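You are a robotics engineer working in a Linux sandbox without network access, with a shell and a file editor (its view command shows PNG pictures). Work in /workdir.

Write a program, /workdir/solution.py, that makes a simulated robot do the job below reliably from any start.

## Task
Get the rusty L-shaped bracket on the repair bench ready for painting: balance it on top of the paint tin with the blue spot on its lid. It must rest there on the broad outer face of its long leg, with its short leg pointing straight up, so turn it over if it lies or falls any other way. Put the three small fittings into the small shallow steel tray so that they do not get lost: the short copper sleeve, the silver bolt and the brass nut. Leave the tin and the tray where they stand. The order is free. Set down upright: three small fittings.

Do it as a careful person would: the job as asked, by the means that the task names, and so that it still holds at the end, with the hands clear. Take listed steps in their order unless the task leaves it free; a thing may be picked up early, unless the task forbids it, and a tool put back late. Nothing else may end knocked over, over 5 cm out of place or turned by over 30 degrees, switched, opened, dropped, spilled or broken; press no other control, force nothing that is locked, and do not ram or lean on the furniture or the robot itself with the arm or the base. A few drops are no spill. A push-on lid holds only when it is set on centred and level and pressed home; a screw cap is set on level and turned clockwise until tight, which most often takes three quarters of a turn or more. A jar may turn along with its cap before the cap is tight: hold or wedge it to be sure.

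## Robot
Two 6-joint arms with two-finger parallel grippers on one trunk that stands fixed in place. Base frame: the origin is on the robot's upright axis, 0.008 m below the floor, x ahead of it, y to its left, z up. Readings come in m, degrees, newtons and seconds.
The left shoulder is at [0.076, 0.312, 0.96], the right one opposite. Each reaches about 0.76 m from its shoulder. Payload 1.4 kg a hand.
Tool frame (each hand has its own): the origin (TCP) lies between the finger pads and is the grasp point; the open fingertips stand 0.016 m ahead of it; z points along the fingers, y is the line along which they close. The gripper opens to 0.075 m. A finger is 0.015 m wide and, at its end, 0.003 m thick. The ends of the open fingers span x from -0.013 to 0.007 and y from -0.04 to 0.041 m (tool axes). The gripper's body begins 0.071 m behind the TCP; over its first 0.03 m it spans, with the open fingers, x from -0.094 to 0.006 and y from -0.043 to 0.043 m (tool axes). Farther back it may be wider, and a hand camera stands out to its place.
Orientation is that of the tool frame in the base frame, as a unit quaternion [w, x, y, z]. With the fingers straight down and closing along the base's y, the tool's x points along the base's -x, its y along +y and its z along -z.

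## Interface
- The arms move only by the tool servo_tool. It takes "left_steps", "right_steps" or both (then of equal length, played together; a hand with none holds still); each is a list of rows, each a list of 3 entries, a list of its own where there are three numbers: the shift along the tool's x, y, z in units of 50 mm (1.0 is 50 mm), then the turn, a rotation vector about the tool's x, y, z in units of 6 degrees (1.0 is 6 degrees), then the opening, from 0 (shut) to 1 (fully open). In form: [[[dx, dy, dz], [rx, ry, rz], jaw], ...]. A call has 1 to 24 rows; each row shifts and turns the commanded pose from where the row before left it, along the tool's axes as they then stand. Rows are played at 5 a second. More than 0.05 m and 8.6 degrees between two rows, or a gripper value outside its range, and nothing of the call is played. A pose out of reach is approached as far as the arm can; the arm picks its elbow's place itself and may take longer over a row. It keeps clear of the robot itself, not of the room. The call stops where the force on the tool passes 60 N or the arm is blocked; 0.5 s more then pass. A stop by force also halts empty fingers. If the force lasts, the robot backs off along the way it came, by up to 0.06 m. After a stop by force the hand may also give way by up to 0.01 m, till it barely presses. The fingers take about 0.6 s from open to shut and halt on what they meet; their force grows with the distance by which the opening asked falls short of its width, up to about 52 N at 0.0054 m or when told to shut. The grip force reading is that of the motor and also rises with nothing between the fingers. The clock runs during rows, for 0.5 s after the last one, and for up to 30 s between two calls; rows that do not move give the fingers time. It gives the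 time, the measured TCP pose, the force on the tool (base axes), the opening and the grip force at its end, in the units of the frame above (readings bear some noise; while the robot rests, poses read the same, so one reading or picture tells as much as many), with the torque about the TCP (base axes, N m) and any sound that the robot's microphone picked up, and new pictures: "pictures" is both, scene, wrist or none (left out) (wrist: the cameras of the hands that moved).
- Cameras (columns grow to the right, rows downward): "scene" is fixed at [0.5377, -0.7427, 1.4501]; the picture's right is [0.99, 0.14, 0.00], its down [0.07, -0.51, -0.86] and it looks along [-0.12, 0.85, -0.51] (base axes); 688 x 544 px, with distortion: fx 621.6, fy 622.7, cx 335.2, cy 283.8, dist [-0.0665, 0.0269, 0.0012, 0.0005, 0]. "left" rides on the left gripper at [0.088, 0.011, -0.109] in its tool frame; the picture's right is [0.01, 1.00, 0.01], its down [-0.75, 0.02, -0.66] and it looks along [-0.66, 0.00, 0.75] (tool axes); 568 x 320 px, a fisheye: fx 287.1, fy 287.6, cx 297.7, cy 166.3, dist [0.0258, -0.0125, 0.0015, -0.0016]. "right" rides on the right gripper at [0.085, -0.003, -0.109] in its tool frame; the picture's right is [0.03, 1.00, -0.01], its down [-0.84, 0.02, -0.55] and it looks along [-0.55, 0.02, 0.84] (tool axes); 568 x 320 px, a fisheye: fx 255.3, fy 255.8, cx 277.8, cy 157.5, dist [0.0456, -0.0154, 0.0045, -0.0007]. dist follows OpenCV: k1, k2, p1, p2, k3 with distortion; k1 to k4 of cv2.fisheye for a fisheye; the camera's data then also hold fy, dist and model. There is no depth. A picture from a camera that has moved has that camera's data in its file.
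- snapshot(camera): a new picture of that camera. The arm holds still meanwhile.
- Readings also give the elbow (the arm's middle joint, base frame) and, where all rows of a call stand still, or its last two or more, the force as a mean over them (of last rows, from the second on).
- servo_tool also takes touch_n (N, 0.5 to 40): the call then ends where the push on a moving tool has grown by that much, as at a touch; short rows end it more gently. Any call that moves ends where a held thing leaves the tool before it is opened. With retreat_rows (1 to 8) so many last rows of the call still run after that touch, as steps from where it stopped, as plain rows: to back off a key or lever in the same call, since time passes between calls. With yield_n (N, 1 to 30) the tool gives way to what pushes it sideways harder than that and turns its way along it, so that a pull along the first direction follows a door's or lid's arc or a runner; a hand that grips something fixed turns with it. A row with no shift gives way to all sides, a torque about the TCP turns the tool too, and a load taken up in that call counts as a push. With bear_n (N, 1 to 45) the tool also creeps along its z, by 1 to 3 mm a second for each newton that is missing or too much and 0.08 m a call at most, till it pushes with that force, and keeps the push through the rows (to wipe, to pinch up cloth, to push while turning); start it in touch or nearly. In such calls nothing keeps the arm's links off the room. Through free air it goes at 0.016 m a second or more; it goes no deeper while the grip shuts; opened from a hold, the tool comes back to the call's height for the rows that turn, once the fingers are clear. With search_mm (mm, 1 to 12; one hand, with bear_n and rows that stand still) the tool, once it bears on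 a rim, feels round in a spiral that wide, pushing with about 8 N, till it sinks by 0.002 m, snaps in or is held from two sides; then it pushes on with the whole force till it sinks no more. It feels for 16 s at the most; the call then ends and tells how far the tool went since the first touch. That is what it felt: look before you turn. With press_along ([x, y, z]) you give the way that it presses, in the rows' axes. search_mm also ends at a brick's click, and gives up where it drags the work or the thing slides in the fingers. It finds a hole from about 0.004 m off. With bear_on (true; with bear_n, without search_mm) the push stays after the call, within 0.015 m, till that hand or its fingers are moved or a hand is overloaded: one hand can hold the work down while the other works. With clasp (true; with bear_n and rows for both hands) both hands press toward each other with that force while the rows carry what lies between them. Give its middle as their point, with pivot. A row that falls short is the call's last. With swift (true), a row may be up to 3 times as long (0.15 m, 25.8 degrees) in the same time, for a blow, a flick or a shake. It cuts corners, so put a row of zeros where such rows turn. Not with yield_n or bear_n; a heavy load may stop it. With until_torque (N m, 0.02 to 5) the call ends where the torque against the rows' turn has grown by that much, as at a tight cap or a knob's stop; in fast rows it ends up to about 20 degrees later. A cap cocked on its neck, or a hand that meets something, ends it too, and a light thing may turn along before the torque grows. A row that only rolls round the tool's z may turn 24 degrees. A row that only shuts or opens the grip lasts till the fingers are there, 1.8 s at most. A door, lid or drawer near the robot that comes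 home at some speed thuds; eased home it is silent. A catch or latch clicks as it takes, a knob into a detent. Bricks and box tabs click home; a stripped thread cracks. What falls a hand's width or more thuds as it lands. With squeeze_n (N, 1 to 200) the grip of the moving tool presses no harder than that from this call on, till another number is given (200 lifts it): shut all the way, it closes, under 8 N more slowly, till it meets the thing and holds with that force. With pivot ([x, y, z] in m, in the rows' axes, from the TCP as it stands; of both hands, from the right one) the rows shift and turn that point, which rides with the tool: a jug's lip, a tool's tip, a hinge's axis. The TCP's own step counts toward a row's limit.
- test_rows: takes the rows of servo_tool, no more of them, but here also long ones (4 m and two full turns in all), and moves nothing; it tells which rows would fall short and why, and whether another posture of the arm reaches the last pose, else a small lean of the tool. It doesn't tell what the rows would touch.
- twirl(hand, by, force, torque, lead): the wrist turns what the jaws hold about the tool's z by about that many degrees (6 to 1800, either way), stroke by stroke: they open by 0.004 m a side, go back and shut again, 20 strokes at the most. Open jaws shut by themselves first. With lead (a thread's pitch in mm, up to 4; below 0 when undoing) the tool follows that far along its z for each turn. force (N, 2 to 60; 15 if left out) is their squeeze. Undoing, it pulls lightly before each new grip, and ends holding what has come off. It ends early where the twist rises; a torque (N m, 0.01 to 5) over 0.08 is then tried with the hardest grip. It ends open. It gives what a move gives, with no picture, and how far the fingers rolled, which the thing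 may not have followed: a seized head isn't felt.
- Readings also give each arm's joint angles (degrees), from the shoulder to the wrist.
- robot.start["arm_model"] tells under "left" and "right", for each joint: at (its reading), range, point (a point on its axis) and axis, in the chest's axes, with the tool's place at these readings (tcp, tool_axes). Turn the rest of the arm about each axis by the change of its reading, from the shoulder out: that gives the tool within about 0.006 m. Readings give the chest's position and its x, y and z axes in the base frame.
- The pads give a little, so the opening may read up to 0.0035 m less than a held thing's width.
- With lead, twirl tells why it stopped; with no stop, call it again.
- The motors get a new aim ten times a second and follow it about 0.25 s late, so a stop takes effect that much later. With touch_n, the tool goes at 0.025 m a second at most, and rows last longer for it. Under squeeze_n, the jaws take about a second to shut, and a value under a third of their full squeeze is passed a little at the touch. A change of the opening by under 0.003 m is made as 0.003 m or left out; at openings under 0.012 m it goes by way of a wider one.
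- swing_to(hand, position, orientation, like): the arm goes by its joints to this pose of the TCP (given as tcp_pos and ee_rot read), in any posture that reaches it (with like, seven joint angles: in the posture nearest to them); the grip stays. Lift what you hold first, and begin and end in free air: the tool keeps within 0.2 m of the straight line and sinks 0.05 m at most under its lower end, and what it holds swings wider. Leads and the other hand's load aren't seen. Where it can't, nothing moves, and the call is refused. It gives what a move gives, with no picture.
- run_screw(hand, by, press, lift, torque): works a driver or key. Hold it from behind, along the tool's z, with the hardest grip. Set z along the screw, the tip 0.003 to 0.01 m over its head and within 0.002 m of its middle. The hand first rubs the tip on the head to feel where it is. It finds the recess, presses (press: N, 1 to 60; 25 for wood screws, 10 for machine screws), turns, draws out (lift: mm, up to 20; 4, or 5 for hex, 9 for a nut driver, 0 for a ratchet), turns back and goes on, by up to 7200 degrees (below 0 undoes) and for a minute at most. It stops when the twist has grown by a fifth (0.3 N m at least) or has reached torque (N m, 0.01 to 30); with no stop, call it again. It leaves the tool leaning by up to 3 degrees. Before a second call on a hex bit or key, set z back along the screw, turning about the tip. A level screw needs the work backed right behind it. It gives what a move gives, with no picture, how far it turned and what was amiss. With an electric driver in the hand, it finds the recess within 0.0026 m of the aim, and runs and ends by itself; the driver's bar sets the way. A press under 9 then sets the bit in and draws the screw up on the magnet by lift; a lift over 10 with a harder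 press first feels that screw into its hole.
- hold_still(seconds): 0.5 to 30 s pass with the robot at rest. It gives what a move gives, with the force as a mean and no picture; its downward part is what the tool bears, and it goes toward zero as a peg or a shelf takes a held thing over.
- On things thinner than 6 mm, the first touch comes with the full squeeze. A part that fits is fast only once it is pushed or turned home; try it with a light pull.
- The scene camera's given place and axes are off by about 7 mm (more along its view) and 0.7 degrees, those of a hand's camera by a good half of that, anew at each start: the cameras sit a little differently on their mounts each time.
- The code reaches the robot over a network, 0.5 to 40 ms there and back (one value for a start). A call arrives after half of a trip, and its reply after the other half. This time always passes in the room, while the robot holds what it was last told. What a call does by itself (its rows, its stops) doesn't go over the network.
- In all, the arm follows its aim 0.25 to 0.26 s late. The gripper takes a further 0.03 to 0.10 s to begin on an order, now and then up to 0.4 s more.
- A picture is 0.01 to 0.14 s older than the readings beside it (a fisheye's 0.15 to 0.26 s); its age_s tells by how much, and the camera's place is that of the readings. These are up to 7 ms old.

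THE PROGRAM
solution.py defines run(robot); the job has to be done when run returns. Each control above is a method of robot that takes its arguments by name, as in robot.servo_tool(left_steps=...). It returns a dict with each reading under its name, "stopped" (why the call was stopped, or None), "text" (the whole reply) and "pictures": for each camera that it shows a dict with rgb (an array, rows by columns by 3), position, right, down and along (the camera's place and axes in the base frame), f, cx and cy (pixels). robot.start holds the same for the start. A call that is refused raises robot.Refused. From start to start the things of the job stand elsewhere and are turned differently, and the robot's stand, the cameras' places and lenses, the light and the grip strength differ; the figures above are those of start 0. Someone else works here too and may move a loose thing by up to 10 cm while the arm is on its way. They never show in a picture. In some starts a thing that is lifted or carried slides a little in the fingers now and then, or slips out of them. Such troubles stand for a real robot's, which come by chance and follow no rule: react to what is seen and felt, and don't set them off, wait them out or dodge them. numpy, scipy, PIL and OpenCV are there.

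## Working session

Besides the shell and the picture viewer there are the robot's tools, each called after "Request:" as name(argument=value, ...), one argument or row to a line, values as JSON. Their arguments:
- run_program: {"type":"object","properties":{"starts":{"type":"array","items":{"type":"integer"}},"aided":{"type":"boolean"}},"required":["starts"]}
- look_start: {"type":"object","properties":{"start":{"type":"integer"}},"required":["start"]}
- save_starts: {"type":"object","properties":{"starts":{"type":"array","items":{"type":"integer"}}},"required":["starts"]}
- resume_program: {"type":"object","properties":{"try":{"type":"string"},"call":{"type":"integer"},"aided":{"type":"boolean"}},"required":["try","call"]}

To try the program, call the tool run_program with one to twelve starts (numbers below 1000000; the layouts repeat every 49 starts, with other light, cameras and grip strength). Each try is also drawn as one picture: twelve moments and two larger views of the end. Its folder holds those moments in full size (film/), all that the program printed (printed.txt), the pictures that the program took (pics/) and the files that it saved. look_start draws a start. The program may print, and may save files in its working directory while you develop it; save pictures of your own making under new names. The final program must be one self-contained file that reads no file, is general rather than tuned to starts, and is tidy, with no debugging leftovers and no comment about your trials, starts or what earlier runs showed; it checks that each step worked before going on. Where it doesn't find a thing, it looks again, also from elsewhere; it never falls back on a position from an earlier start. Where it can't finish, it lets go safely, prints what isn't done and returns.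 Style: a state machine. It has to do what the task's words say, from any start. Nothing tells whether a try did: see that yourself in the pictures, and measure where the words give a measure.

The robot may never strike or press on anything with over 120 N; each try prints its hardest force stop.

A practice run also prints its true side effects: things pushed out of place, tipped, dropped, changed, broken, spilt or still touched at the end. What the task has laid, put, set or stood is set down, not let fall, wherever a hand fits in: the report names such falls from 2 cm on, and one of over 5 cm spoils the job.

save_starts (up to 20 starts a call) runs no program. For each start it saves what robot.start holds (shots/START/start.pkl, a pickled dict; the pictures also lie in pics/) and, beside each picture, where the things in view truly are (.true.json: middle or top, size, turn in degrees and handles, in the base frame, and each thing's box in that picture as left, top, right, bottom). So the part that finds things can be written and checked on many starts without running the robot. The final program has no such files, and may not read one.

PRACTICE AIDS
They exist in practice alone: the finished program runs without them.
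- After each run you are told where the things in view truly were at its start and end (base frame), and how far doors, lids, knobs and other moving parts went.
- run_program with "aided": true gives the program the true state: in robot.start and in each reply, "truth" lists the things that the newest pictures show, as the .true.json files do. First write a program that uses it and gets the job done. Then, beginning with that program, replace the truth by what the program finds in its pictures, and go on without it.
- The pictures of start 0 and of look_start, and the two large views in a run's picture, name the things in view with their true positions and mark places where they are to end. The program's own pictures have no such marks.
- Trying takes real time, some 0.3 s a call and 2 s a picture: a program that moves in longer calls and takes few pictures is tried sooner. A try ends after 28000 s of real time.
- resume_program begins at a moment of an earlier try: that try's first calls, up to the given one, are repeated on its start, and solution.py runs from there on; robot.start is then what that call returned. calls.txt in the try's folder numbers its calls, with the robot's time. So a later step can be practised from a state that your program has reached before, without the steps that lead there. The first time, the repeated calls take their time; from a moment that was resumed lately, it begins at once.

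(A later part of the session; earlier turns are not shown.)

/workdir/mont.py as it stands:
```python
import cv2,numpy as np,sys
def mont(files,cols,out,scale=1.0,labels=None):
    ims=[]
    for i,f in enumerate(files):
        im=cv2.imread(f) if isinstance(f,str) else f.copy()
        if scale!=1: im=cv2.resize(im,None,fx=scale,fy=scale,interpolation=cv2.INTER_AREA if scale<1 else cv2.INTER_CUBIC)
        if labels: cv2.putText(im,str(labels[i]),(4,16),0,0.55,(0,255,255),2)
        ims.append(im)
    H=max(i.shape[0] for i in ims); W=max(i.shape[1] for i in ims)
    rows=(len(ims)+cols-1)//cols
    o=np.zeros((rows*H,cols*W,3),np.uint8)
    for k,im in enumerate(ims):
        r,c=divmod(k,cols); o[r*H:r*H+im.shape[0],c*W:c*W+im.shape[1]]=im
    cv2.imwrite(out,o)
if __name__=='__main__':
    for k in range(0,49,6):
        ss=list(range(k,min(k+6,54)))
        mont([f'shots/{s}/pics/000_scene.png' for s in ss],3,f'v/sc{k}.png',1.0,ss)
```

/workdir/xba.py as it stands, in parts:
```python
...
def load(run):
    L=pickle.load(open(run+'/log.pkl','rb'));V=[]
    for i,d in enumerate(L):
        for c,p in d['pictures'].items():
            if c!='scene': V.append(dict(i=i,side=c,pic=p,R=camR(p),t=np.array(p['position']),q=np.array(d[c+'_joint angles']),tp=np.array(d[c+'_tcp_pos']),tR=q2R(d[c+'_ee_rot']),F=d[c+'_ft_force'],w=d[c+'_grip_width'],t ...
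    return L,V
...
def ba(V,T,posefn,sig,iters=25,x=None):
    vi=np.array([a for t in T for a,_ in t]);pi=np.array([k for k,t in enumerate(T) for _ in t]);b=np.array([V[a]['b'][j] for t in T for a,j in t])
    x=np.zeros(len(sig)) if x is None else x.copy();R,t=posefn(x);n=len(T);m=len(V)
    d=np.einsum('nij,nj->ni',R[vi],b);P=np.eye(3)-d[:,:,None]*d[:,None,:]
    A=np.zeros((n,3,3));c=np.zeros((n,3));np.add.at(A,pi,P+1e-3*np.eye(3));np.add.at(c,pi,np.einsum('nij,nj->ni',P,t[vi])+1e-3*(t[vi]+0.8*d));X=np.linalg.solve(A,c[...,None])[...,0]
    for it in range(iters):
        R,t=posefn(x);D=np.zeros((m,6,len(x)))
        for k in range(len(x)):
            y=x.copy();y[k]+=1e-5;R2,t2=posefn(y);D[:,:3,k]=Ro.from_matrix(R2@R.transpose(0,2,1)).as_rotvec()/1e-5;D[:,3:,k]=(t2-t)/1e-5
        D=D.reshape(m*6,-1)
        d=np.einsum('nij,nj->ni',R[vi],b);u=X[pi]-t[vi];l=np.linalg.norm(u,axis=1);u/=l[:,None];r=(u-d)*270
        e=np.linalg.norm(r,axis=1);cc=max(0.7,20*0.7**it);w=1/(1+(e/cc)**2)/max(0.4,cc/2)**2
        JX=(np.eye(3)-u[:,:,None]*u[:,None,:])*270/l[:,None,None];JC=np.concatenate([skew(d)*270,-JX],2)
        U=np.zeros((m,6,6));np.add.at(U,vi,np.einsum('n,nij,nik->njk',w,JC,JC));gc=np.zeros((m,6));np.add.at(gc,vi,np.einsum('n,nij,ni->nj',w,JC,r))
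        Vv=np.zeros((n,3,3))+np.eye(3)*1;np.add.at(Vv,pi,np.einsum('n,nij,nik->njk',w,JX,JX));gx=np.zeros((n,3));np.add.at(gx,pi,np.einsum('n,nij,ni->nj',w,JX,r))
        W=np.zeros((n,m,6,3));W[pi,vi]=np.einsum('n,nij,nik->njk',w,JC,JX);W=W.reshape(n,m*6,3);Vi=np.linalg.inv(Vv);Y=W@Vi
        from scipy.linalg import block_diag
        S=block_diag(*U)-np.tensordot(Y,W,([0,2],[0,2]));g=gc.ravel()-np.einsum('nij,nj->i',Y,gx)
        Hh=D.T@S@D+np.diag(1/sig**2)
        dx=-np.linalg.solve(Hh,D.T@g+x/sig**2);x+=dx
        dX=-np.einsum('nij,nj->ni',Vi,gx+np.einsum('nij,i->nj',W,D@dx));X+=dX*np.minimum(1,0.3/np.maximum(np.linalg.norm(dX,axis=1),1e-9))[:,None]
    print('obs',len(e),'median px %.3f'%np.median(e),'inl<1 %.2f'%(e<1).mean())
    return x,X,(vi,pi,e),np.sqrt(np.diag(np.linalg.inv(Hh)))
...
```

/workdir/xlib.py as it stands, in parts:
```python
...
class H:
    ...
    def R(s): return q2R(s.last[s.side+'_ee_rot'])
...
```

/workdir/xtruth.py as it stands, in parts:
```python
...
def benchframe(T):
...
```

View /workdir/v/a.png

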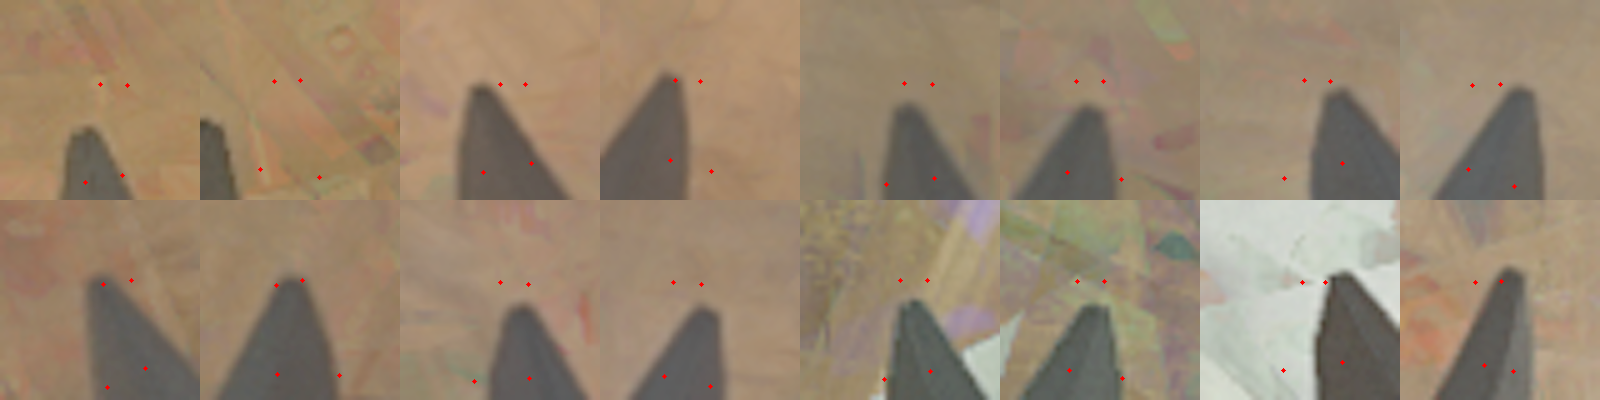

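```bash
mkdir -p /workdir/src; cd /workdir/src; cat > a_head.py <<'E'
"""Puts three small fittings into a steel tray and balances an L-shaped bracket on a paint tin.

The hand cameras survey the bench. Their pictures also correct the arms' pose readings. Each thing is
found by fitting its shape to the pictures, and is measured again from close by before it is taken.
A state machine (class Job) moves the things one by one and checks every step.

Lengths are in metres and angles in radians. Poses are 4 x 4 matrices in the robot's base frame.
"""
import itertools
from dataclasses import dataclass, field, replace
from functools import cached_property

import cv2
import numpy as np
from scipy import ndimage, sparse
from scipy.sparse.csgraph import connected_components
from scipy.spatial import ConvexHull
from scipy.spatial.transform import Rotation

MM = 1e-3
DEG = np.pi / 180
X, Y, Z = range(3)
FULL_OPENING = 75 * MM
E
cat > b_geometry.py <<'E'
# ---------------------------------------------------------------------------------------- geometry

def turn(axis, angle):
    """Rotation about a coordinate axis, for one angle or an array of them."""
    i, j = (axis + 1) % 3, (axis + 2) % 3
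    matrix = np.zeros(np.shape(angle) + (3, 3))
    matrix[..., axis, axis] = 1
    matrix[..., i, i] = matrix[..., j, j] = np.cos(angle)
    matrix[..., j, i] = np.sin(angle)
    matrix[..., i, j] = -np.sin(angle)
    return matrix


def make_pose(rotation=np.eye(3), position=(0, 0, 0)):
    shape = np.broadcast_shapes(np.shape(rotation)[:-2], np.shape(position)[:-1])
    pose = np.zeros(shape + (4, 4))
    pose[..., :3, :3], pose[..., :3, 3], pose[..., 3, 3] = rotation, position, 1
    return pose


def invert(pose):
    back = np.swapaxes(pose[..., :3, :3], -1, -2)
    return make_pose(back, -(back @ pose[..., :3, 3:])[..., 0])


def shifted(pose, shift):
    return make_pose(pose[..., :3, :3], pose[..., :3, 3] + shift)


def carry(pose, points):
    """Points (n x 3) given in a pose's frame, in the frame that the pose itself is given in."""
    return np.asarray(points) @ np.swapaxes(pose[..., :3, :3], -1, -2) + pose[..., None, :3, 3]


def length(vectors):
    return np.linalg.norm(vectors, axis=-1)


def unit(vectors):
    return vectors / np.maximum(length(vectors), 1e-12)[..., None]


def cross_matrix(vectors):
    return np.cross(np.eye(3), vectors[..., None, :])


def rotation_vector(matrix):
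    return Rotation.from_matrix(matrix).as_rotvec()


def rotation_matrix(vector):
    return Rotation.from_rotvec(vector).as_matrix()


def grid(*axes):
    """All combinations of the given values, one to a row."""
    return np.stack(np.meshgrid(*axes, indexing="ij"), -1).reshape(-1, len(axes)).astype(float)


def ring(radius, count, height=0.0):
    angles = np.arange(count) * 2 * np.pi / count
    return np.c_[radius * np.cos(angles), radius * np.sin(angles), np.full(count, height)]


def prism(radius, count, bottom, top):
    return np.r_[ring(radius, count, bottom), ring(radius, count, top)]


class Solid:
    """A convex body, given by its corners."""

    def __init__(self, corners):
        self.corners = np.asarray(corners, float)
        self.planes = np.unique(ConvexHull(self.corners).equations.round(7), axis=0)
        self.low, self.high = self.corners.min(0), self.corners.max(0)

    def distance(self, points):
        """A lower bound of each point's distance from the body; negative inside."""
        return (points @ self.planes[:, :3].T + self.planes[:, 3]).max(-1)

    def hides(self, eye, points):
        """Whether the body cuts the line of sight from the eye to each point."""
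        gap = eye @ self.planes[:, :3].T + self.planes[:, 3]
        rate = (points - eye) @ self.planes[:, :3].T + 1e-12
        enters = np.where(rate < 0, -gap / rate, 0).max(-1)
        leaves = np.where(rate > 0, -gap / rate, 1).min(-1)
        return np.maximum(enters, 0) < np.minimum(leaves, 0.995)
E
cat > c_linkage.py <<'E'
# -------------------------------------------------------------------------------------- kinematics

class Linkage:
    """One arm's joints: azimuth, shoulder, elbow, wrist pitch, wrist yaw and roll."""

    SHOULDER_OUT, UPPER_ARM, WRIST = 0.02, 0.264, 0.0738
    FOREARM = np.array([-0.06, 0, 0.245])
    TOOL = np.array([0.044, 0, 0.1665])
    LOWEST = np.array([-140, -85, 19, -86, -85, -115]) * DEG
    HIGHEST = np.array([140, 115, 165, 86, 85, 115]) * DEG
    # Prior spread of the reading errors: six offsets, the sag of four joints, and the play of the roll.
    ERROR_SPREAD = np.array([1.2, 1.2, 1.2, 2.2, 2.2, 2.2, 0.12, 0.2, 0.7, 0.7, 1.5, 1.5]) * DEG

    def __init__(self, side):
        self.base = np.array([0.06, 0.3 if side == "left" else -0.3, 0.96])

    def chain(self, q):
        """A point on each joint's axis, the axes, and the tool's pose."""
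        heading = turn(Z, q[..., 0])
        upper, fore, wrist = (heading @ turn(Y, q[..., 1:end].sum(-1)) for end in (2, 3, 4))
        hand = wrist @ turn(X, q[..., 4]) @ turn(Z, q[..., 5])
        shoulder = self.base + heading[..., X] * self.SHOULDER_OUT
        elbow = shoulder + upper[..., Z] * self.UPPER_ARM
        pitch = elbow + fore @ self.FOREARM
        yaw = pitch + wrist[..., Z] * self.WRIST
        points = np.stack([self.base + 0 * yaw, shoulder, elbow, pitch, yaw, yaw], -2)
        axes = np.stack([heading[..., Z], *[heading[..., Y]] * 3, wrist[..., X], hand[..., Z]], -2)
        return points, axes, make_pose(hand, yaw + hand @ self.TOOL)

    def forward(self, q):
        return self.chain(np.asarray(q))[2]

    def inverse(self, tool):
        """Joint angles for tool poses. Beyond reach, the arm comes out straight, which is not allowed."""
        wrist = tool[..., :3, 3] - tool[..., :3, :3] @ self.TOOL - self.base
        azimuth = np.arctan2(wrist[..., Y], wrist[..., X])
        local = turn(Z, -azimuth) @ tool[..., :3, :3]
        pitch = np.arctan2(local[..., X, Z], local[..., Z, Z]) % (2 * np.pi)
        yaw = -np.arcsin(np.clip(local[..., Y, Z], -1, 1))
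        roll = np.arctan2(local[..., Y, X], local[..., Y, Y])
        out = length(wrist[..., :2]) - self.SHOULDER_OUT - self.WRIST * np.sin(pitch)
        up = wrist[..., Z] - self.WRIST * np.cos(pitch)
        a, b = self.UPPER_ARM, length(self.FOREARM)
        bend = np.arccos(np.clip((out ** 2 + up ** 2 - a * a - b * b) / (2 * a * b), -1, 1))
        shoulder = np.arctan2(out, up) - np.arctan2(b * np.sin(bend), a + b * np.cos(bend))
        elbow = bend - np.arctan2(self.FOREARM[X], self.FOREARM[Z])
        return np.stack([azimuth, shoulder, elbow, pitch - shoulder - elbow, yaw, roll], -1)

    def margin(self, q):
        """How far the joints are from their nearest limit; negative beyond it."""
        return np.minimum(q - self.LOWEST, self.HIGHEST - q).min(-1)

    def error_terms(self, q):
        """The matrix that turns the error coefficients into the joints' reading errors."""
        points, axes, tool = self.chain(q)
        shoulder, elbow, pitch, yaw = (points[..., j, :] for j in (1, 2, 3, 4))
        masses = [(1.2, (shoulder + elbow) / 2), (0.85, (elbow + pitch) / 2),
                  (0.46, yaw - 0.05 * axes[..., 4, :]), (0.95, yaw + 0.044 * axes[..., 5, :])]
        terms = np.zeros(np.shape(q) + (len(self.ERROR_SPREAD),))
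        terms[..., :6] = np.eye(6)
        for j in range(1, 5):
            for mass, centre in masses[j - 1:]:
                torque = np.cross(centre - points[..., j, :], [0, 0, -9.81 * mass])
                terms[..., j, 5 + j] += (torque * axes[..., j, :]).sum(-1)
        terms[..., 5, 10:] = tool[..., Z, :2]
        return terms
E
cat > d_camera.py <<'E'
# ----------------------------------------------------------------------------------------- cameras

class Lens:
    """A hand camera's fisheye."""

    def __init__(self, picture):
        self.focal = np.array([picture["f"], picture["fy"]])
        self.centre = np.array([picture["cx"], picture["cy"]])
        self.bend = np.r_[np.asarray(picture["dist"])[3::-1], 1]
        self.size = np.array(picture["rgb"].shape[1::-1])

    def project(self, points):
        angle = np.minimum(np.arctan2(length(points[..., :2]), points[..., 2]), 1.6)
        radius = angle * np.polyval(self.bend, np.minimum(angle, 1.3) ** 2)
        return unit(points[..., :2]) * radius[..., None] * self.focal + self.centre

    def rays(self, pixels):
        flat = (pixels - self.centre) / self.focal
        angle = radius = length(flat)
        for _ in range(8):
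            angle = radius / np.polyval(self.bend, np.minimum(angle, 1.3) ** 2)
        return np.concatenate([unit(flat) * np.sin(angle)[..., None], np.cos(angle)[..., None]], -1)


def sample(image, pixels, outside=0):
    """The image's values at sub-pixel places."""
    flat = pixels.reshape(-1, 2).astype(np.float32)
    padded = np.pad(flat, ((0, 512 - len(flat) % 512), (0, 0))).reshape(-1, 512, 2)
    values = cv2.remap(image, padded, None, cv2.INTER_LINEAR, borderValue=(outside,) * 4)
    return values.reshape(-1, *image.shape[2:])[:len(flat)].reshape(pixels.shape[:-1] + image.shape[2:])


class HandModel:
    """What is known of one arm and its camera, with the errors of their readings."""

    MOUNT_SPREAD = np.r_[[0.45 * DEG] * 3, [3 * MM] * 3]
    TIP_CORNERS = np.array([[6, 39, 16], [6, -39, 16]]) * MM

    def __init__(self, side, start):
        picture = start["pictures"][side]
        self.side = side
        self.linkage = Linkage(side)
        self.lens = Lens(picture)
        axes = Rotation.from_matrix(np.c_[picture["right"], picture["down"], picture["along"]])
        self.given_mount = invert(self.read_pose(start)) @ make_pose(axes.as_matrix(), picture["position"])
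        self.spread = np.r_[Linkage.ERROR_SPREAD, self.MOUNT_SPREAD]
        self.errors = np.zeros(len(self.spread))
        self.tip_rays = None
        self.lit = np.ones(picture["rgb"].shape[:2], bool)

    def read_pose(self, reply):
        w, x, y, z = reply[self.side + "_ee_rot"]
        return make_pose(Rotation.from_quat([x, y, z, w]).as_matrix(), reply[self.side + "_tcp_pos"])

    def read_joints(self, reply):
        return self.linkage.inverse(self.read_pose(reply))

    def joint_error(self, q):
        return self.linkage.error_terms(q) @ self.errors[:-6]

    @property
    def mount(self):
        rotation = rotation_matrix(self.errors[-6:-3]) @ self.given_mount[:3, :3]
        return make_pose(rotation, self.given_mount[:3, 3] + self.errors[-3:])

    def open_view(self, opening):
        """The part of the picture that is lit and not covered by the hand itself."""
        covered = (~self.lit).astype(np.uint8)
        for corners in gripper_parts(opening):
            edges = np.linspace(corners[:, None], corners[None], 5).reshape(-1, 3)
            outline = cv2.convexHull(self.lens.project(carry(invert(self.mount), edges)).astype(np.int32))
            cv2.fillConvexPoly(covered, outline, 1)
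        margin = 31 if self.tip_rays is None else 9
        return 1 - cv2.dilate(covered, cv2.getStructuringElement(cv2.MORPH_ELLIPSE, (margin, margin)))

    def find_fingertips(self, pictures):
        """Finds what stays put in all pictures: the open fingers' tips and the lens's dark corners."""
        reds = np.array([picture[..., 0] for picture in pictures])
        corners = length(self.lens.rays(np.moveaxis(np.indices(self.lit.shape)[::-1], 0, -1))[..., :2]) > 0.8
        self.lit = ~(corners & (cv2.blur(reds.max(0), (5, 5)) < 30))
        still = cv2.GaussianBlur(np.percentile(reds, 70, axis=0).astype(np.float32), (0, 0), 0.7)
        offsets = grid(np.arange(-30, 45, 0.25), np.arange(-35, 35, 0.25))[:, ::-1].reshape(300, 280, 2)
        tips = []
        for expected in self.lens.project(carry(invert(self.given_mount), self.TIP_CORNERS)):
            patch = sample(still, expected + offsets)
            labels, _ = ndimage.label(patch < np.percentile(patch, [3, 70]).mean())
            finger = offsets[labels == np.bincount(labels[labels > 0]).argmax()]
            end = finger[:, 1].min()
            tips.append(expected + [finger[finger[:, 1] < end + 2, 0].mean(), end])
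        self.tip_rays = self.lens.rays(np.array(tips))


def gripper_parts(opening):
    """Corners of the two fingers and of the gripper's body, in the tool frame."""
    # Each station of a finger: z, its two edges in x, and its thickness.
    stations = [(16, 7, -6, 3), (0, 8, -19, 7), (-20, 8, -36, 12), (-50, 8, -70, 20), (-71, 8, -95, 28)]
    finger = np.array([(x, y, z) for z, *edges, thick in stations for x in edges for y in (0, thick)]) * MM
    finger[:, Y] += opening / 2
    return [finger, finger * [1, -1, 1], grid([-97, 7], [-47, 47], [-95, -71]) * MM]


class View:
    """One picture of a hand camera."""

    def __init__(self, hand, reply):
        self.hand = hand
        self.rgb = np.ascontiguousarray(reply["pictures"][hand.side]["rgb"], np.uint8)
        self.read = hand.read_joints(reply)
        self.opening = reply[hand.side + "_grip_width"]
        self.terms = hand.linkage.error_terms(self.read)
        self.slack = np.zeros(6)
        self.locate()

    def locate(self):
        """Works out where the camera truly was, by what is known of the reading errors."""
        joints = self.read + self.terms @ self.hand.errors[:-6] + self.slack
        self.joint_points, self.joint_axes, self.tool = self.hand.linkage.chain(joints)
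        self.pose = self.tool @ self.hand.mount
        self.eye = self.pose[:3, 3]

    def project(self, points):
        return self.hand.lens.project((points - self.eye) @ self.pose[:3, :3])

    def rays(self, pixels):
        return self.hand.lens.rays(pixels) @ self.pose[:3, :3].T

    def on_level(self, pixels, height):
        """Where the pixels' rays meet a level plane."""
        rays = self.rays(pixels)
        return self.eye + rays * (height - self.eye[Z]) / np.minimum(rays[..., Z:], -1e-3)
E
cat > e_calib.py <<'E'
# ------------------------------------------------------------------------------------- calibration

def block_rows(blocks, columns, count):
    """A sparse matrix with one dense block in each row of blocks."""
    n, height, width = blocks.shape
    return sparse.bsr_matrix((blocks, columns, np.arange(n + 1)), (n * height, count * width)).tocsr()


class Calibration:
    """Bundle adjustment over all pictures: the arms' reading errors and the height of the bench."""

    SLACK_SPREAD = np.array([0.15, 0.15, 0.15, 0.25, 0.25, 0.35]) * DEG
    PIXEL = 1 / 270
    PARTNERS = 10

    def __init__(self, hands):
        self.hands = hands
        self.views = []
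        self.descriptors = []
        self.rays = np.zeros((0, 3))
        self.owner = np.zeros(0, int)
        self.pairs = np.zeros((0, 2), int)
        self.points = np.zeros((0, 3))
        self.height = None
        self.sift = cv2.SIFT_create(1200, contrastThreshold=0.012, enable_precise_upscale=True)

    def add(self, view):
        """Finds the picture's features and matches them with those of the most similar views."""
        grey = cv2.cvtColor(view.rgb, cv2.COLOR_RGB2GRAY)
        keys, raw = self.sift.detectAndCompute(grey, view.hand.open_view(view.opening))
        raw = np.zeros((0, 128), np.float32) if raw is None else raw
        new = len(self.views)
        self.views.append(view)
        self.descriptors.append(np.sqrt(raw / np.maximum(raw.sum(1, keepdims=True), 1)))
        self.rays = np.r_[self.rays, view.hand.lens.rays(np.reshape([key.pt for key in keys], (-1, 2)))]
        self.owner = np.r_[self.owner, np.full(len(keys), new)]
        sight = np.array([carry(other.pose, [[0, 0, 0], [0, 0, 0.3]]) for other in self.views])
        for old in np.argsort(length(sight[:new] - sight[new]).sum(1))[:self.PARTNERS]:
            self.pairs = np.r_[self.pairs, self.match(new, old)]

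    def match(self, a, b):
        nothing = np.zeros((0, 2), int)
        likeness = self.descriptors[a] @ self.descriptors[b].T
        if min(likeness.shape) < 12:
            return nothing
        mine, theirs = np.arange(len(likeness)), likeness.argmax(1)
        best = likeness[mine, theirs]
        mutual = likeness.max(0)[theirs] <= best
        likeness[mine, theirs] = 0
        pairs = np.c_[mine, theirs][mutual & (1 - best < 0.64 * (1 - likeness.max(1)))]
        pairs += np.searchsorted(self.owner, [a, b])
        rays = self.rays[pairs]
        usable = (rays[..., Z].min(1) > 0.3) & (length(rays[:, 0] - rays[:, 1]) > 2 * self.PIXEL)
        pairs, rays = pairs[usable], rays[usable]
        if len(pairs) < 12:
            return nothing
        flat = rays[..., :2] / rays[..., 2:]
        _, agree = cv2.findEssentialMat(flat[:, 0], flat[:, 1], np.eye(3), cv2.RANSAC, 0.999, 0.004)
        return nothing if agree is None or agree.sum() < 12 else pairs[agree[:, 0] > 0]

    def tracks(self):
        """The features that show one point in several pictures, and that point's number for each."""
        count = len(self.rays)
        links = sparse.coo_matrix((np.ones(len(self.pairs)), tuple(self.pairs.T)), (count, count))
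        label = connected_components(links, directed=False)[1]
        sizes = np.bincount(label)
        pictures = np.bincount(np.unique(np.c_[label, self.owner], axis=0)[:, 0])
        features = np.flatnonzero(((sizes > 1) & (sizes == pictures))[label])
        return features, np.unique(label[features], return_inverse=True)[1]

    def adjust(self, tolerance=4.0):
        """Refines all unknowns. The tolerance tells by how many pixels they may now be off."""
        features, point = self.tracks()
        if len(features) < 60:
            return
        owner = self.owner[features]
        gather = sparse.csr_matrix((np.ones(len(point)), (point, np.arange(len(point)))))
        points = None
        for scale in np.maximum(tolerance * 0.65 ** np.arange(2 + np.log(tolerance / 0.6) / 0.43), 0.6):
            poses = np.array([view.pose for view in self.views])[owner]
            eyes, seen = poses[:, :3, 3], np.einsum("nij,nj->ni", poses[:, :3, :3], self.rays[features])
            if points is None:
                across = 1.0001 * np.eye(3) - seen[:, :, None] * seen[:, None]
                pull = gather @ np.einsum("nij,nj->ni", across, eyes + 0.6 * seen)
                points = np.linalg.solve((gather @ across.reshape(-1, 9)).reshape(-1, 3, 3), pull[..., None])[..., 0]
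            points, miss, vagueness = self.step(points, point, owner, eyes, seen, gather, scale)
        good = gather @ (miss < 1.0)
        self.points = points[(good >= 3) & (vagueness < 3 * MM)]
        self.miss = np.median(miss)

    def step(self, points, point, owner, eyes, seen, gather, scale):
        """One robust Gauss-Newton step, with the points eliminated."""
        reach = points[point] - eyes
        towards = unit(reach)
        miss = length(towards - seen) / self.PIXEL
        weight = (1 + (miss / scale) ** 2) ** -0.5 / (0.6 * scale * self.PIXEL)
        residual = weight[:, None] * (towards - seen)
        by_point = (np.eye(3) - towards[:, :, None] * towards[:, None]) * (weight / length(reach))[:, None, None]
        by_camera = np.concatenate([cross_matrix(seen) * weight[:, None, None], -by_point], 2)
        stiffness = (gather @ (by_point.transpose(0, 2, 1) @ by_point).reshape(-1, 9)).reshape(-1, 3, 3) + np.eye(3)
        vagueness = np.sqrt(np.trace(np.linalg.inv(stiffness), axis1=1, axis2=2))
        force = gather @ np.einsum("nij,ni->nj", by_point, residual)

        # Points on the bench lie in one level plane, whose height is the last unknown.
        above = points[:, Z] - (self.height or 0)
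        flat = ((np.abs(above) < 3 * MM * scale) & (vagueness < 8 * MM * scale)) / ((1.2 * MM * scale) ** 2 + above ** 2)
        stiffness[:, Z, Z] += flat
        force[:, Z] += flat * above

        cameras = block_rows(by_camera, owner, len(self.views))
        coupling = sparse.vstack([cameras.T @ block_rows(by_point, point, len(points)),
                                  sparse.csr_matrix(np.outer(-flat, [0, 0, 1]).ravel())]).tocsr()
        softness = block_rows(np.linalg.inv(stiffness), np.arange(len(points)), len(points))
        normal = (sparse.block_diag([cameras.T @ cameras, [[flat.sum()]]]) - coupling @ softness @ coupling.T).toarray()
        slope = np.r_[cameras.T @ residual.ravel(), -flat @ above] - coupling @ (softness @ force.ravel())
        moves = self.update_unknowns(normal, slope)
        shift = -(softness @ (force.ravel() + coupling.T @ moves)).reshape(-1, 3)
        return points + shift / np.maximum(length(shift) / 0.2, 1)[:, None], miss, vagueness

    def update_unknowns(self, normal, slope):
        """Solves for the hands' errors, each picture's slack and the height; returns the cameras' moves."""
        size = len(self.hands[0].errors)
        first_slack = size * len(self.hands)
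        values = np.concatenate([hand.errors for hand in self.hands] + [view.slack for view in self.views] + [[0]])
        spread = np.concatenate([hand.spread for hand in self.hands] + [self.SLACK_SPREAD] * len(self.views) + [[1]])
        effect = np.zeros((len(slope), len(values)))
        effect[-1, -1] = 1
        for k, view in enumerate(self.views):
            joints = np.c_[view.joint_axes, np.cross(view.joint_axes, view.eye - view.joint_points)].T
            first = size * self.hands.index(view.hand)
            rows = effect[6 * k:6 * k + 6]
            rows[:, first:first + size] = np.c_[joints @ view.terms, np.kron(np.eye(2), view.tool[:3, :3])]
            rows[:, first_slack + 6 * k:first_slack + 6 * k + 6] = joints
        normal = effect.T @ normal @ effect + np.diag(spread ** -2)
        slope = effect.T @ slope + values / spread ** 2
        for k, hand in enumerate(self.hands):
            if hand.tip_rays is None:
                continue
            mount = slice(size * (k + 1) - 6, size * (k + 1))
            for reach, seen in zip(hand.TIP_CORNERS - hand.mount[:3, 3], hand.tip_rays @ hand.mount[:3, :3].T):
                towards = unit(reach)
                rows = np.c_[cross_matrix(seen), (np.outer(towards, towards) - np.eye(3)) / length(reach)]
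                normal[mount, mount] += rows.T @ rows / (0.5 * self.PIXEL) ** 2
                slope[mount] += rows.T @ (towards - seen) / (0.5 * self.PIXEL) ** 2
        change = -np.linalg.solve(normal, slope)
        for hand, part in zip(self.hands, change[:first_slack].reshape(-1, size)):
            hand.errors += part
        for view, part in zip(self.views, change[first_slack:-1].reshape(-1, 6)):
            view.slack += part
            view.locate()
        if self.height is not None:
            self.height += change[-1]
        return effect @ change

    def find_height(self):
        """Takes the level on which most of the nearby points lie as the bench."""
        near = self.points[(length(self.points[:, :2]) < 1.0) & (np.abs(self.points[:, Z] - 0.9) < 0.12), Z]
        if len(near) >= 8:
            self.height = near[np.exp(-((near[:, None] - near) / (5 * MM)) ** 2).sum(1).argmax()]
E
cd ..; cat > dev.py <<'E'
import os;os.environ['OMP_NUM_THREADS']='1';os.environ['OPENBLAS_NUM_THREADS']='1'
import glob,pickle,sys,time,json
for _f in sorted(glob.glob('/workdir/src/[a-z]_*.py')): exec(compile(open(_f).read(),_f,'exec'))
from mont import mont
np.set_printoptions(suppress=True,precision=3,linewidth=170)
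def truth(s):
    T={}
    for c in ['left','right','scene']:
        for x in json.load(open(f'/workdir/shots/{s%49}/pics/000_{c}.true.json'))['things']:
            if 'centre' in x: T[x['name']]=x
    return T
E
cat > t1.py <<'E'
from dev import *
def calib(r):
    L=pickle.load(open(f'runs/{r}/log.pkl','rb'))
    H=[HandModel(s,L[0]) for s in('left','right')];C=Calibration(H);t=time.time()
    for d in L[1:]:
        for h in H:
            if h.side in d['pictures'] and d['tag']=='v': C.add(View(h,d))
    for h in H: h.find_fingertips([v.rgb for v in C.views if v.hand is h])
    t1=time.time();C.adjust(30);C.find_height();h0=C.height;C.adjust(6);t2=time.time();C.adjust(3)
    print(r,len(C.views),'t %.1f %.1f %.1f'%(t1-t,t2-t1,time.time()-t2),'pts',len(C.points),'miss %.2f'%C.miss,'h %.4f %.4f'%(h0,C.height))
    return C
if __name__=='__main__':
  for r in ('005_start0','006_start0','006_start2','006_start5','006_start8','008_start21'):
    C=calib(r);T=truth(int(r.split('start')[1]));tin=T['bedroom paint tin'];top=np.r_[tin['centre'][:2],tin['foot_top_z'][1]]
    A=0;b=0
    for v in C.views:
        g=grid(np.arange(-.04,.04,.001),np.arange(-.04,.04,.001),[0]);g=g[length(g)<.04]+top;uv=v.project(g)
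        if sample(v.hand.open_view(.075),uv).min()<1: continue
        c=sample(v.rgb,uv).astype(float);m=c[:,2]>1.4*c[:,0]
        if m.sum()<200: continue
        d=unit(g[m].mean(0)-v.eye);P=np.eye(3)-np.outer(d,d);A=A+P;b=b+P@v.eye
    print('  true h',tin['foot_top_z'][0],'spot err',(np.linalg.lstsq(A,b,rcond=None)[0]-top)*1000,'slack sd',np.std([v.slack for v in C.views],0)/DEG)
    for h in C.hands: print('  ',(h.errors[:15]/DEG).round(1),(h.errors[15:]*1000).round(1))
E
python t1.py
```

```text
005_start0 29 t 9.8 0.5 0.1 pts 430 miss 0.25 h 0.8989 0.9053
  true h 0.908 spot err [-0.658  2.24  -2.809] slack sd [0.102 0.078 0.079 0.107 0.14  0.086]
   [ 0.5 -0.2 -0.2  0.7  0.9  2.6  0.1  0.1  0.1 -0.  -0.1 -0.1  0.4 -0.4 -0.4] [-2.8  5.3 12.1]
   [ 0.4 -0.9  0.5 -1.1  0.9  2.9  0.   0.2  0.1 -0.1 -0.  -0.2 -0.   0.1 -0.5] [-0.   2.3 -2.7]
006_start0 16 t 7.6 0.2 0.1 pts 112 miss 0.23 h 0.9004 0.9046
  true h 0.908 spot err [ 1.221  3.426 -3.482] slack sd [0.082 0.063 0.058 0.134 0.248 0.134]
   [ 0.7  0.   0.1  0.6  1.2  2.6  0.1  0.   0.1  0.1  0.1  0.1  0.3 -0.5 -0.2] [-2.8  5.2 12.7]
   [ 0.3 -0.1  0.3 -0.4  0.8  2.7 -0.   0.1  0.1  0.1 -0.4  0.  -0.   0.  -0.6] [-0.5  2.2 -1.6]
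006_start2 16 t 8.1 0.2 0.0 pts 140 miss 0.23 h 0.8889 0.8935
  true h 0.893 spot err [ 3.562 -3.503  0.12 ] slack sd [0.096 0.049 0.096 0.094 0.2   0.13 ]
   [ 0.3 -0.6 -0.4 -0.2  1.7 -3.4  0.1  0.  -0.   0.1  0.2  0.   0.2  0.1  0.2] [1.3 1.3 0.3]
   [ 0.3  0.6 -0.7  0.5  1.5 -2.7 -0.  -0.1  0.4  0.1 -0.2  0.   0.3  0.3 -0.3] [-0.6 -2.9 -1.3]
006_start5 16 t 6.3 0.2 0.0 pts 139 miss 0.20 h 0.8879 0.8918
  true h 0.891 spot err [-2.014 -6.63  -0.062] slack sd [0.087 0.058 0.076 0.125 0.205 0.143]
   [-0.2 -0.8 -0.3 -0.8  1.6 -0.6  0.   0.1  0.2  0.2  0.1  0.   0.4 -0.4  0.1] [ 0.6  1.8 -2.1]
   [-0.7 -0.1 -0.1  0.8 -0.8 -0.7 -0.   0.1  0.2  0.2 -0.2 -0.  -0.2 -0.4  0. ] [ 2.2 -1.9  1. ]
006_start8 16 t 3.9 0.2 0.1 pts 27 miss 0.19 h 0.8933 0.8939
  true h 0.905 spot err [ -7.948 602.282  82.229] slack sd [0.119 0.074 0.06  0.13  0.145 0.064]
   [ 1.5 -0.3  0.7  2.2  0.3 -1.9  0.1  0.2 -0.   0.2 -0.   0.2 -0.1 -0.3 -0. ] [ 1.6 -0.2  1.5]
   [ 1.5  0.1  0.7 -1.4  0.3 -0.2 -0.   0.1 -0.   0.1 -0.1  0.1  0.1 -0.4 -0.1] [-2.5 -2.7  1.7]
008_start21 18 t 6.3 0.2 0.1 pts 164 miss 0.26 h 0.8852 0.8917
  true h 0.893 spot err [-0.117  9.255 -1.233] slack sd [0.061 0.106 0.064 0.111 0.202 0.124]
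   [ 0.2 -0.7  0.5  0.9 -1.5  3.2  0.1  0.   0.2  0.  -0.1 -0.2  0.1  0.1  0.1] [-1.6 -0.2  0.4]
   [ 0.8 -0.5  0.2 -0.8 -0.6  3.9  0.   0.1  0.   0.1 -0.1 -0.1 -0.3  0.3 -0.2] [ 3.7 -2.8 -0.1]
```

```bash
cd /workdir; sed -i 's/\[3 \* MM\] \* 3\]/[4.5 * MM] * 3]/' src/d_camera.py
cat > t2.py <<'E'
from t1 import *
import xtruth
D=[]
for r in ('005_start0','006_start0','006_start2','006_start5','008_start21'):
    C=calib(r);o,R=xtruth.benchframe(xtruth.truth(int(r.split('start')[1])));o[2]=C.height
    # re-centre on the green button
    A=0;b=0
    for v in C.views:
        g=grid([0],np.arange(-.03,.03,.001),np.arange(.025,.075,.001))@R.T+o;uv=v.project(g)
        if sample(v.hand.open_view(.075),uv).min()<1: continue
        c=sample(v.rgb,uv).astype(float);m=c[:,1]>1.2*c[:,0]
        if m.sum()<200: continue
        d=unit(g[m].mean(0)-v.eye);P=np.eye(3)-np.outer(d,d);A=A+P;b=b+P@v.eye
    p=np.linalg.solve(A,b);print(R.T@(p-o));o[:2]=p[:2]
    C.sift=None;D.append((C,make_pose(R,o)))
pickle.dump([( [dict(rgb=v.rgb,pose=invert(B)@v.pose,lens=v.hand.lens.__dict__,open=v.hand.open_view(.075)) for v in C.views]) for C,B in D],open('v/benchviews.pkl','wb'))
E
python t2.py
cat > t3.py <<'E'
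from dev import *
D=pickle.load(open('v/benchviews.pkl','rb'))
def proj(v,P):
    l=Lens.__new__(Lens);l.__dict__=v['lens'];return l.project(carry(invert(v['pose']),P))
def plane(v,ax,val,u,w,res=.001):
    # u,w: (axis,from,to)
    a=np.arange(u[1],u[2],res*np.sign(u[2]-u[1]));b=np.arange(w[1],w[2],res*np.sign(w[2]-w[1]));P=np.zeros((len(b),len(a),3));P[...,ax]=val;P[...,u[0]]=a;P[...,w[0]]=b[:,None]
    ims=[]
    for x in v:
        uv=proj(x,P);im=sample(x['rgb'],uv)[...,::-1].astype(np.float32);im[sample(x['open'],uv)<1]=np.nan;ims.append(im)
    im=np.nan_to_num(np.nanmedian(ims,0)).astype(np.uint8).copy()
    for t in np.arange(-1.2,1.2,.05):
        i=int(round((t-a[0])/(a[1]-a[0])));j=int(round((t-b[0])/(b[1]-b[0])))
        if 0<=i<len(a): im[::4,i]=(255,255,0);cv2.putText(im,'%d'%round(t*100),(i+1,10),0,.35,(0,255,255))
        if 0<=j<len(b): im[j,::4]=(255,255,0);cv2.putText(im,'%d'%round(t*100),(0,j-1),0,.35,(0,255,255))
    return im
if __name__=='__main__':
    import warnings;warnings.simplefilter('ignore')
    a=plane(D[1]+D[2],2,0,(1,.95,-1.1),(0,.35,-.55),.0013)
    b=plane([D[1][1]],0,0.005,(1,.65,-.15),(2,.45,-.03));c=plane([D[2][9]],0,0.015,(1,-.05,-.6),(2,.45,-.03))
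    cv2.imwrite('v/a.png',np.vstack([a,np.pad(np.hstack([b,c]),((0,0),(0,a.shape[1]-b.shape[1]-c.shape[1]),(0,0)))]))
E
python t3.py
```

```text
005_start0 29 t 9.5 0.4 0.1 pts 430 miss 0.25 h 0.8988 0.9052
[-0.002  0.002  0.05 ]
006_start0 16 t 7.5 0.2 0.1 pts 111 miss 0.23 h 0.9005 0.9047
[-0.002  0.002  0.05 ]
006_start2 16 t 7.8 0.1 0.0 pts 140 miss 0.23 h 0.8889 0.8935
[ 0.003 -0.005  0.049]
006_start5 16 t 6.3 0.2 0.1 pts 139 miss 0.20 h 0.8879 0.8918
[ 0.006 -0.01   0.049]
008_start21 18 t 6.9 0.2 0.1 pts 164 miss 0.26 h 0.8851 0.8916
[-0.004  0.012  0.048]
```

View /workdir/v/a.png

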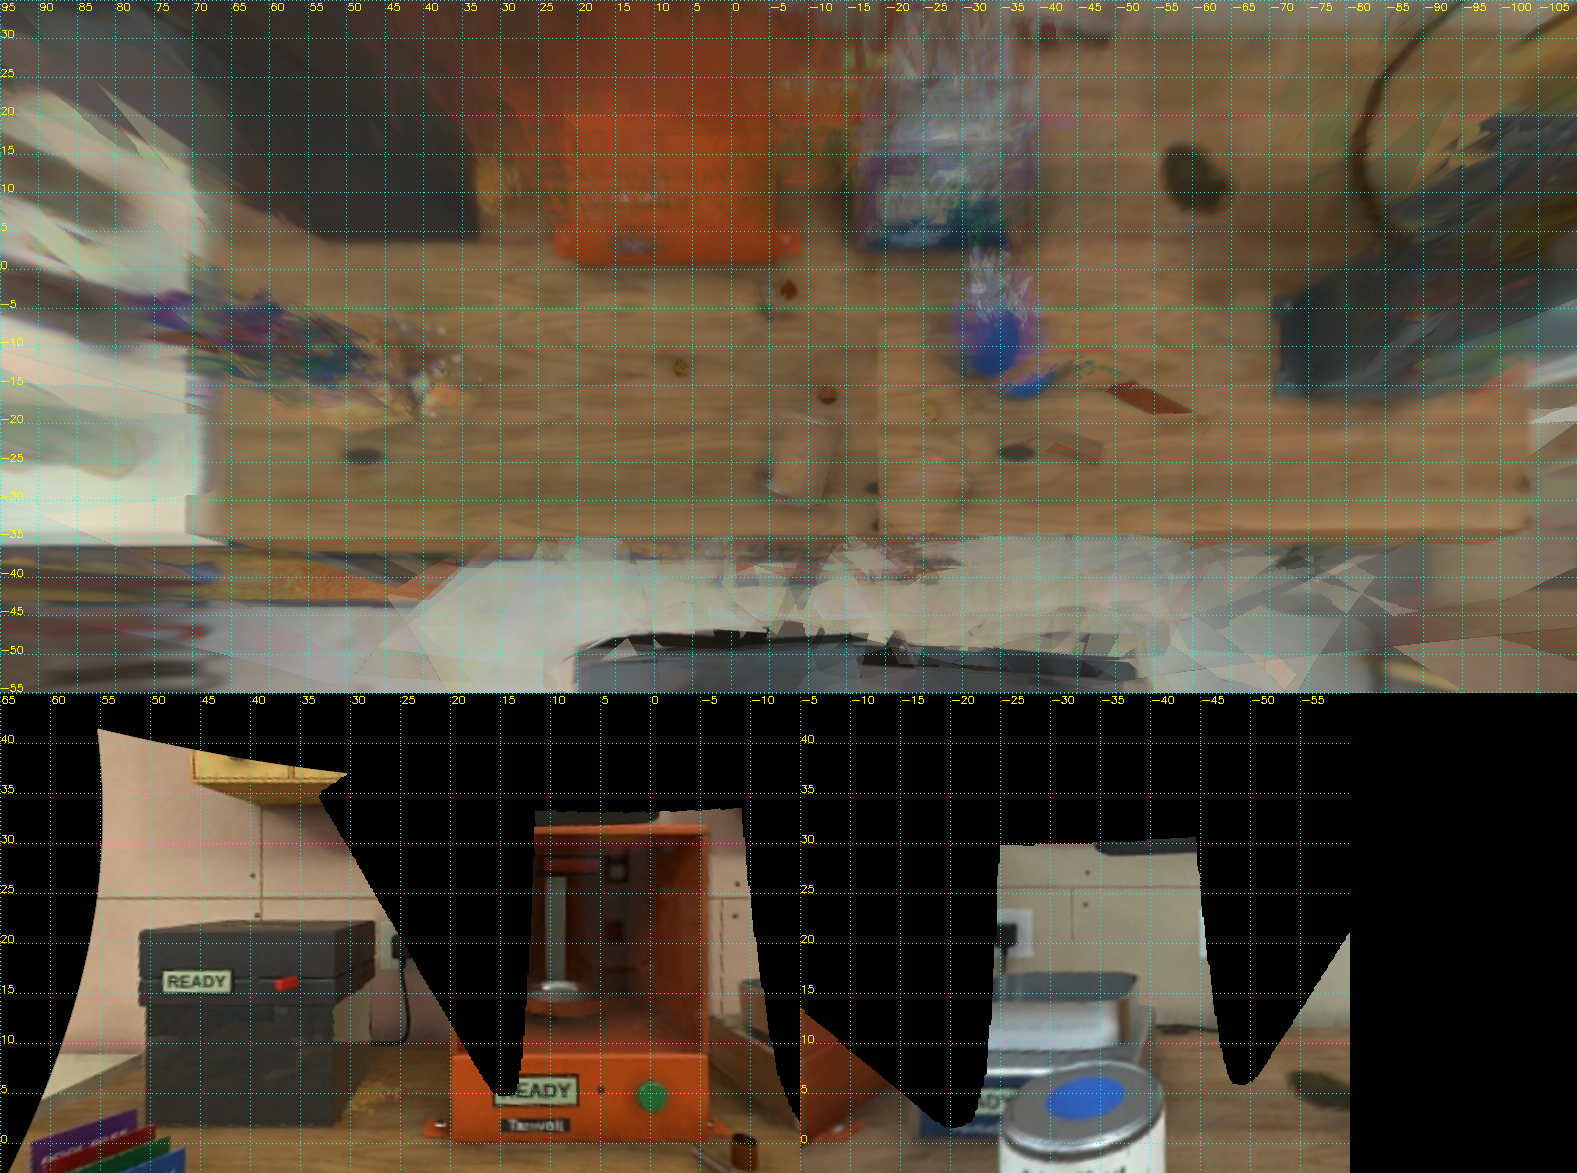

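```bash
cd /workdir; cat > t4.py <<'E'
from t3 import *
B=[((.005,.27),(-.06,.201),(0,.322)),((-.008,.01),(-.068,.201),(.088,.322)),((.008,.05),(-.087,.228),(0,.012)),((-.008,.01),(-.018,.018),(.032,.068)),((-.046,0),(.165,.191),(.15,.26)),
((.025,.2),(.322,.535),(0,.212)),((.005,.03),(.355,.385),(.145,.17)),
((.016,.18),(-.385,-.165),(0,.075)),((.025,.17),(-.375,-.175),(.07,.14)),((0,.02),(-.348,-.312),(.022,.058)),
((-.182,-.026),(-.705,-.66),(.072,.23)),((-.2,-.02),(-.89,-.70),(0,.23))]
ims=[]
for d,i in ((1,3),(1,4),(1,7),(1,13),(1,12),(1,8),(2,7),(3,15),(3,5)):
    v=D[d][i];im=cv2.resize(v['rgb'][...,::-1],None,fx=1,fy=1)
    for b in B:
        c=grid(*b)
        for p,q in itertools.combinations(c,2):
            if (p!=q).sum()==1: cv2.polylines(im,[(proj(v,np.linspace(p,q,9))*16).astype(np.int32)],0,(255,255,0),1,cv2.LINE_AA,4)
    ims.append(cv2.addWeighted(im,.5,v['rgb'][...,::-1],.5,0)[::-1,::-1])
mont(ims,3,'v/a.png',1.1)
E
python t4.py
```

```text
(no output)
```

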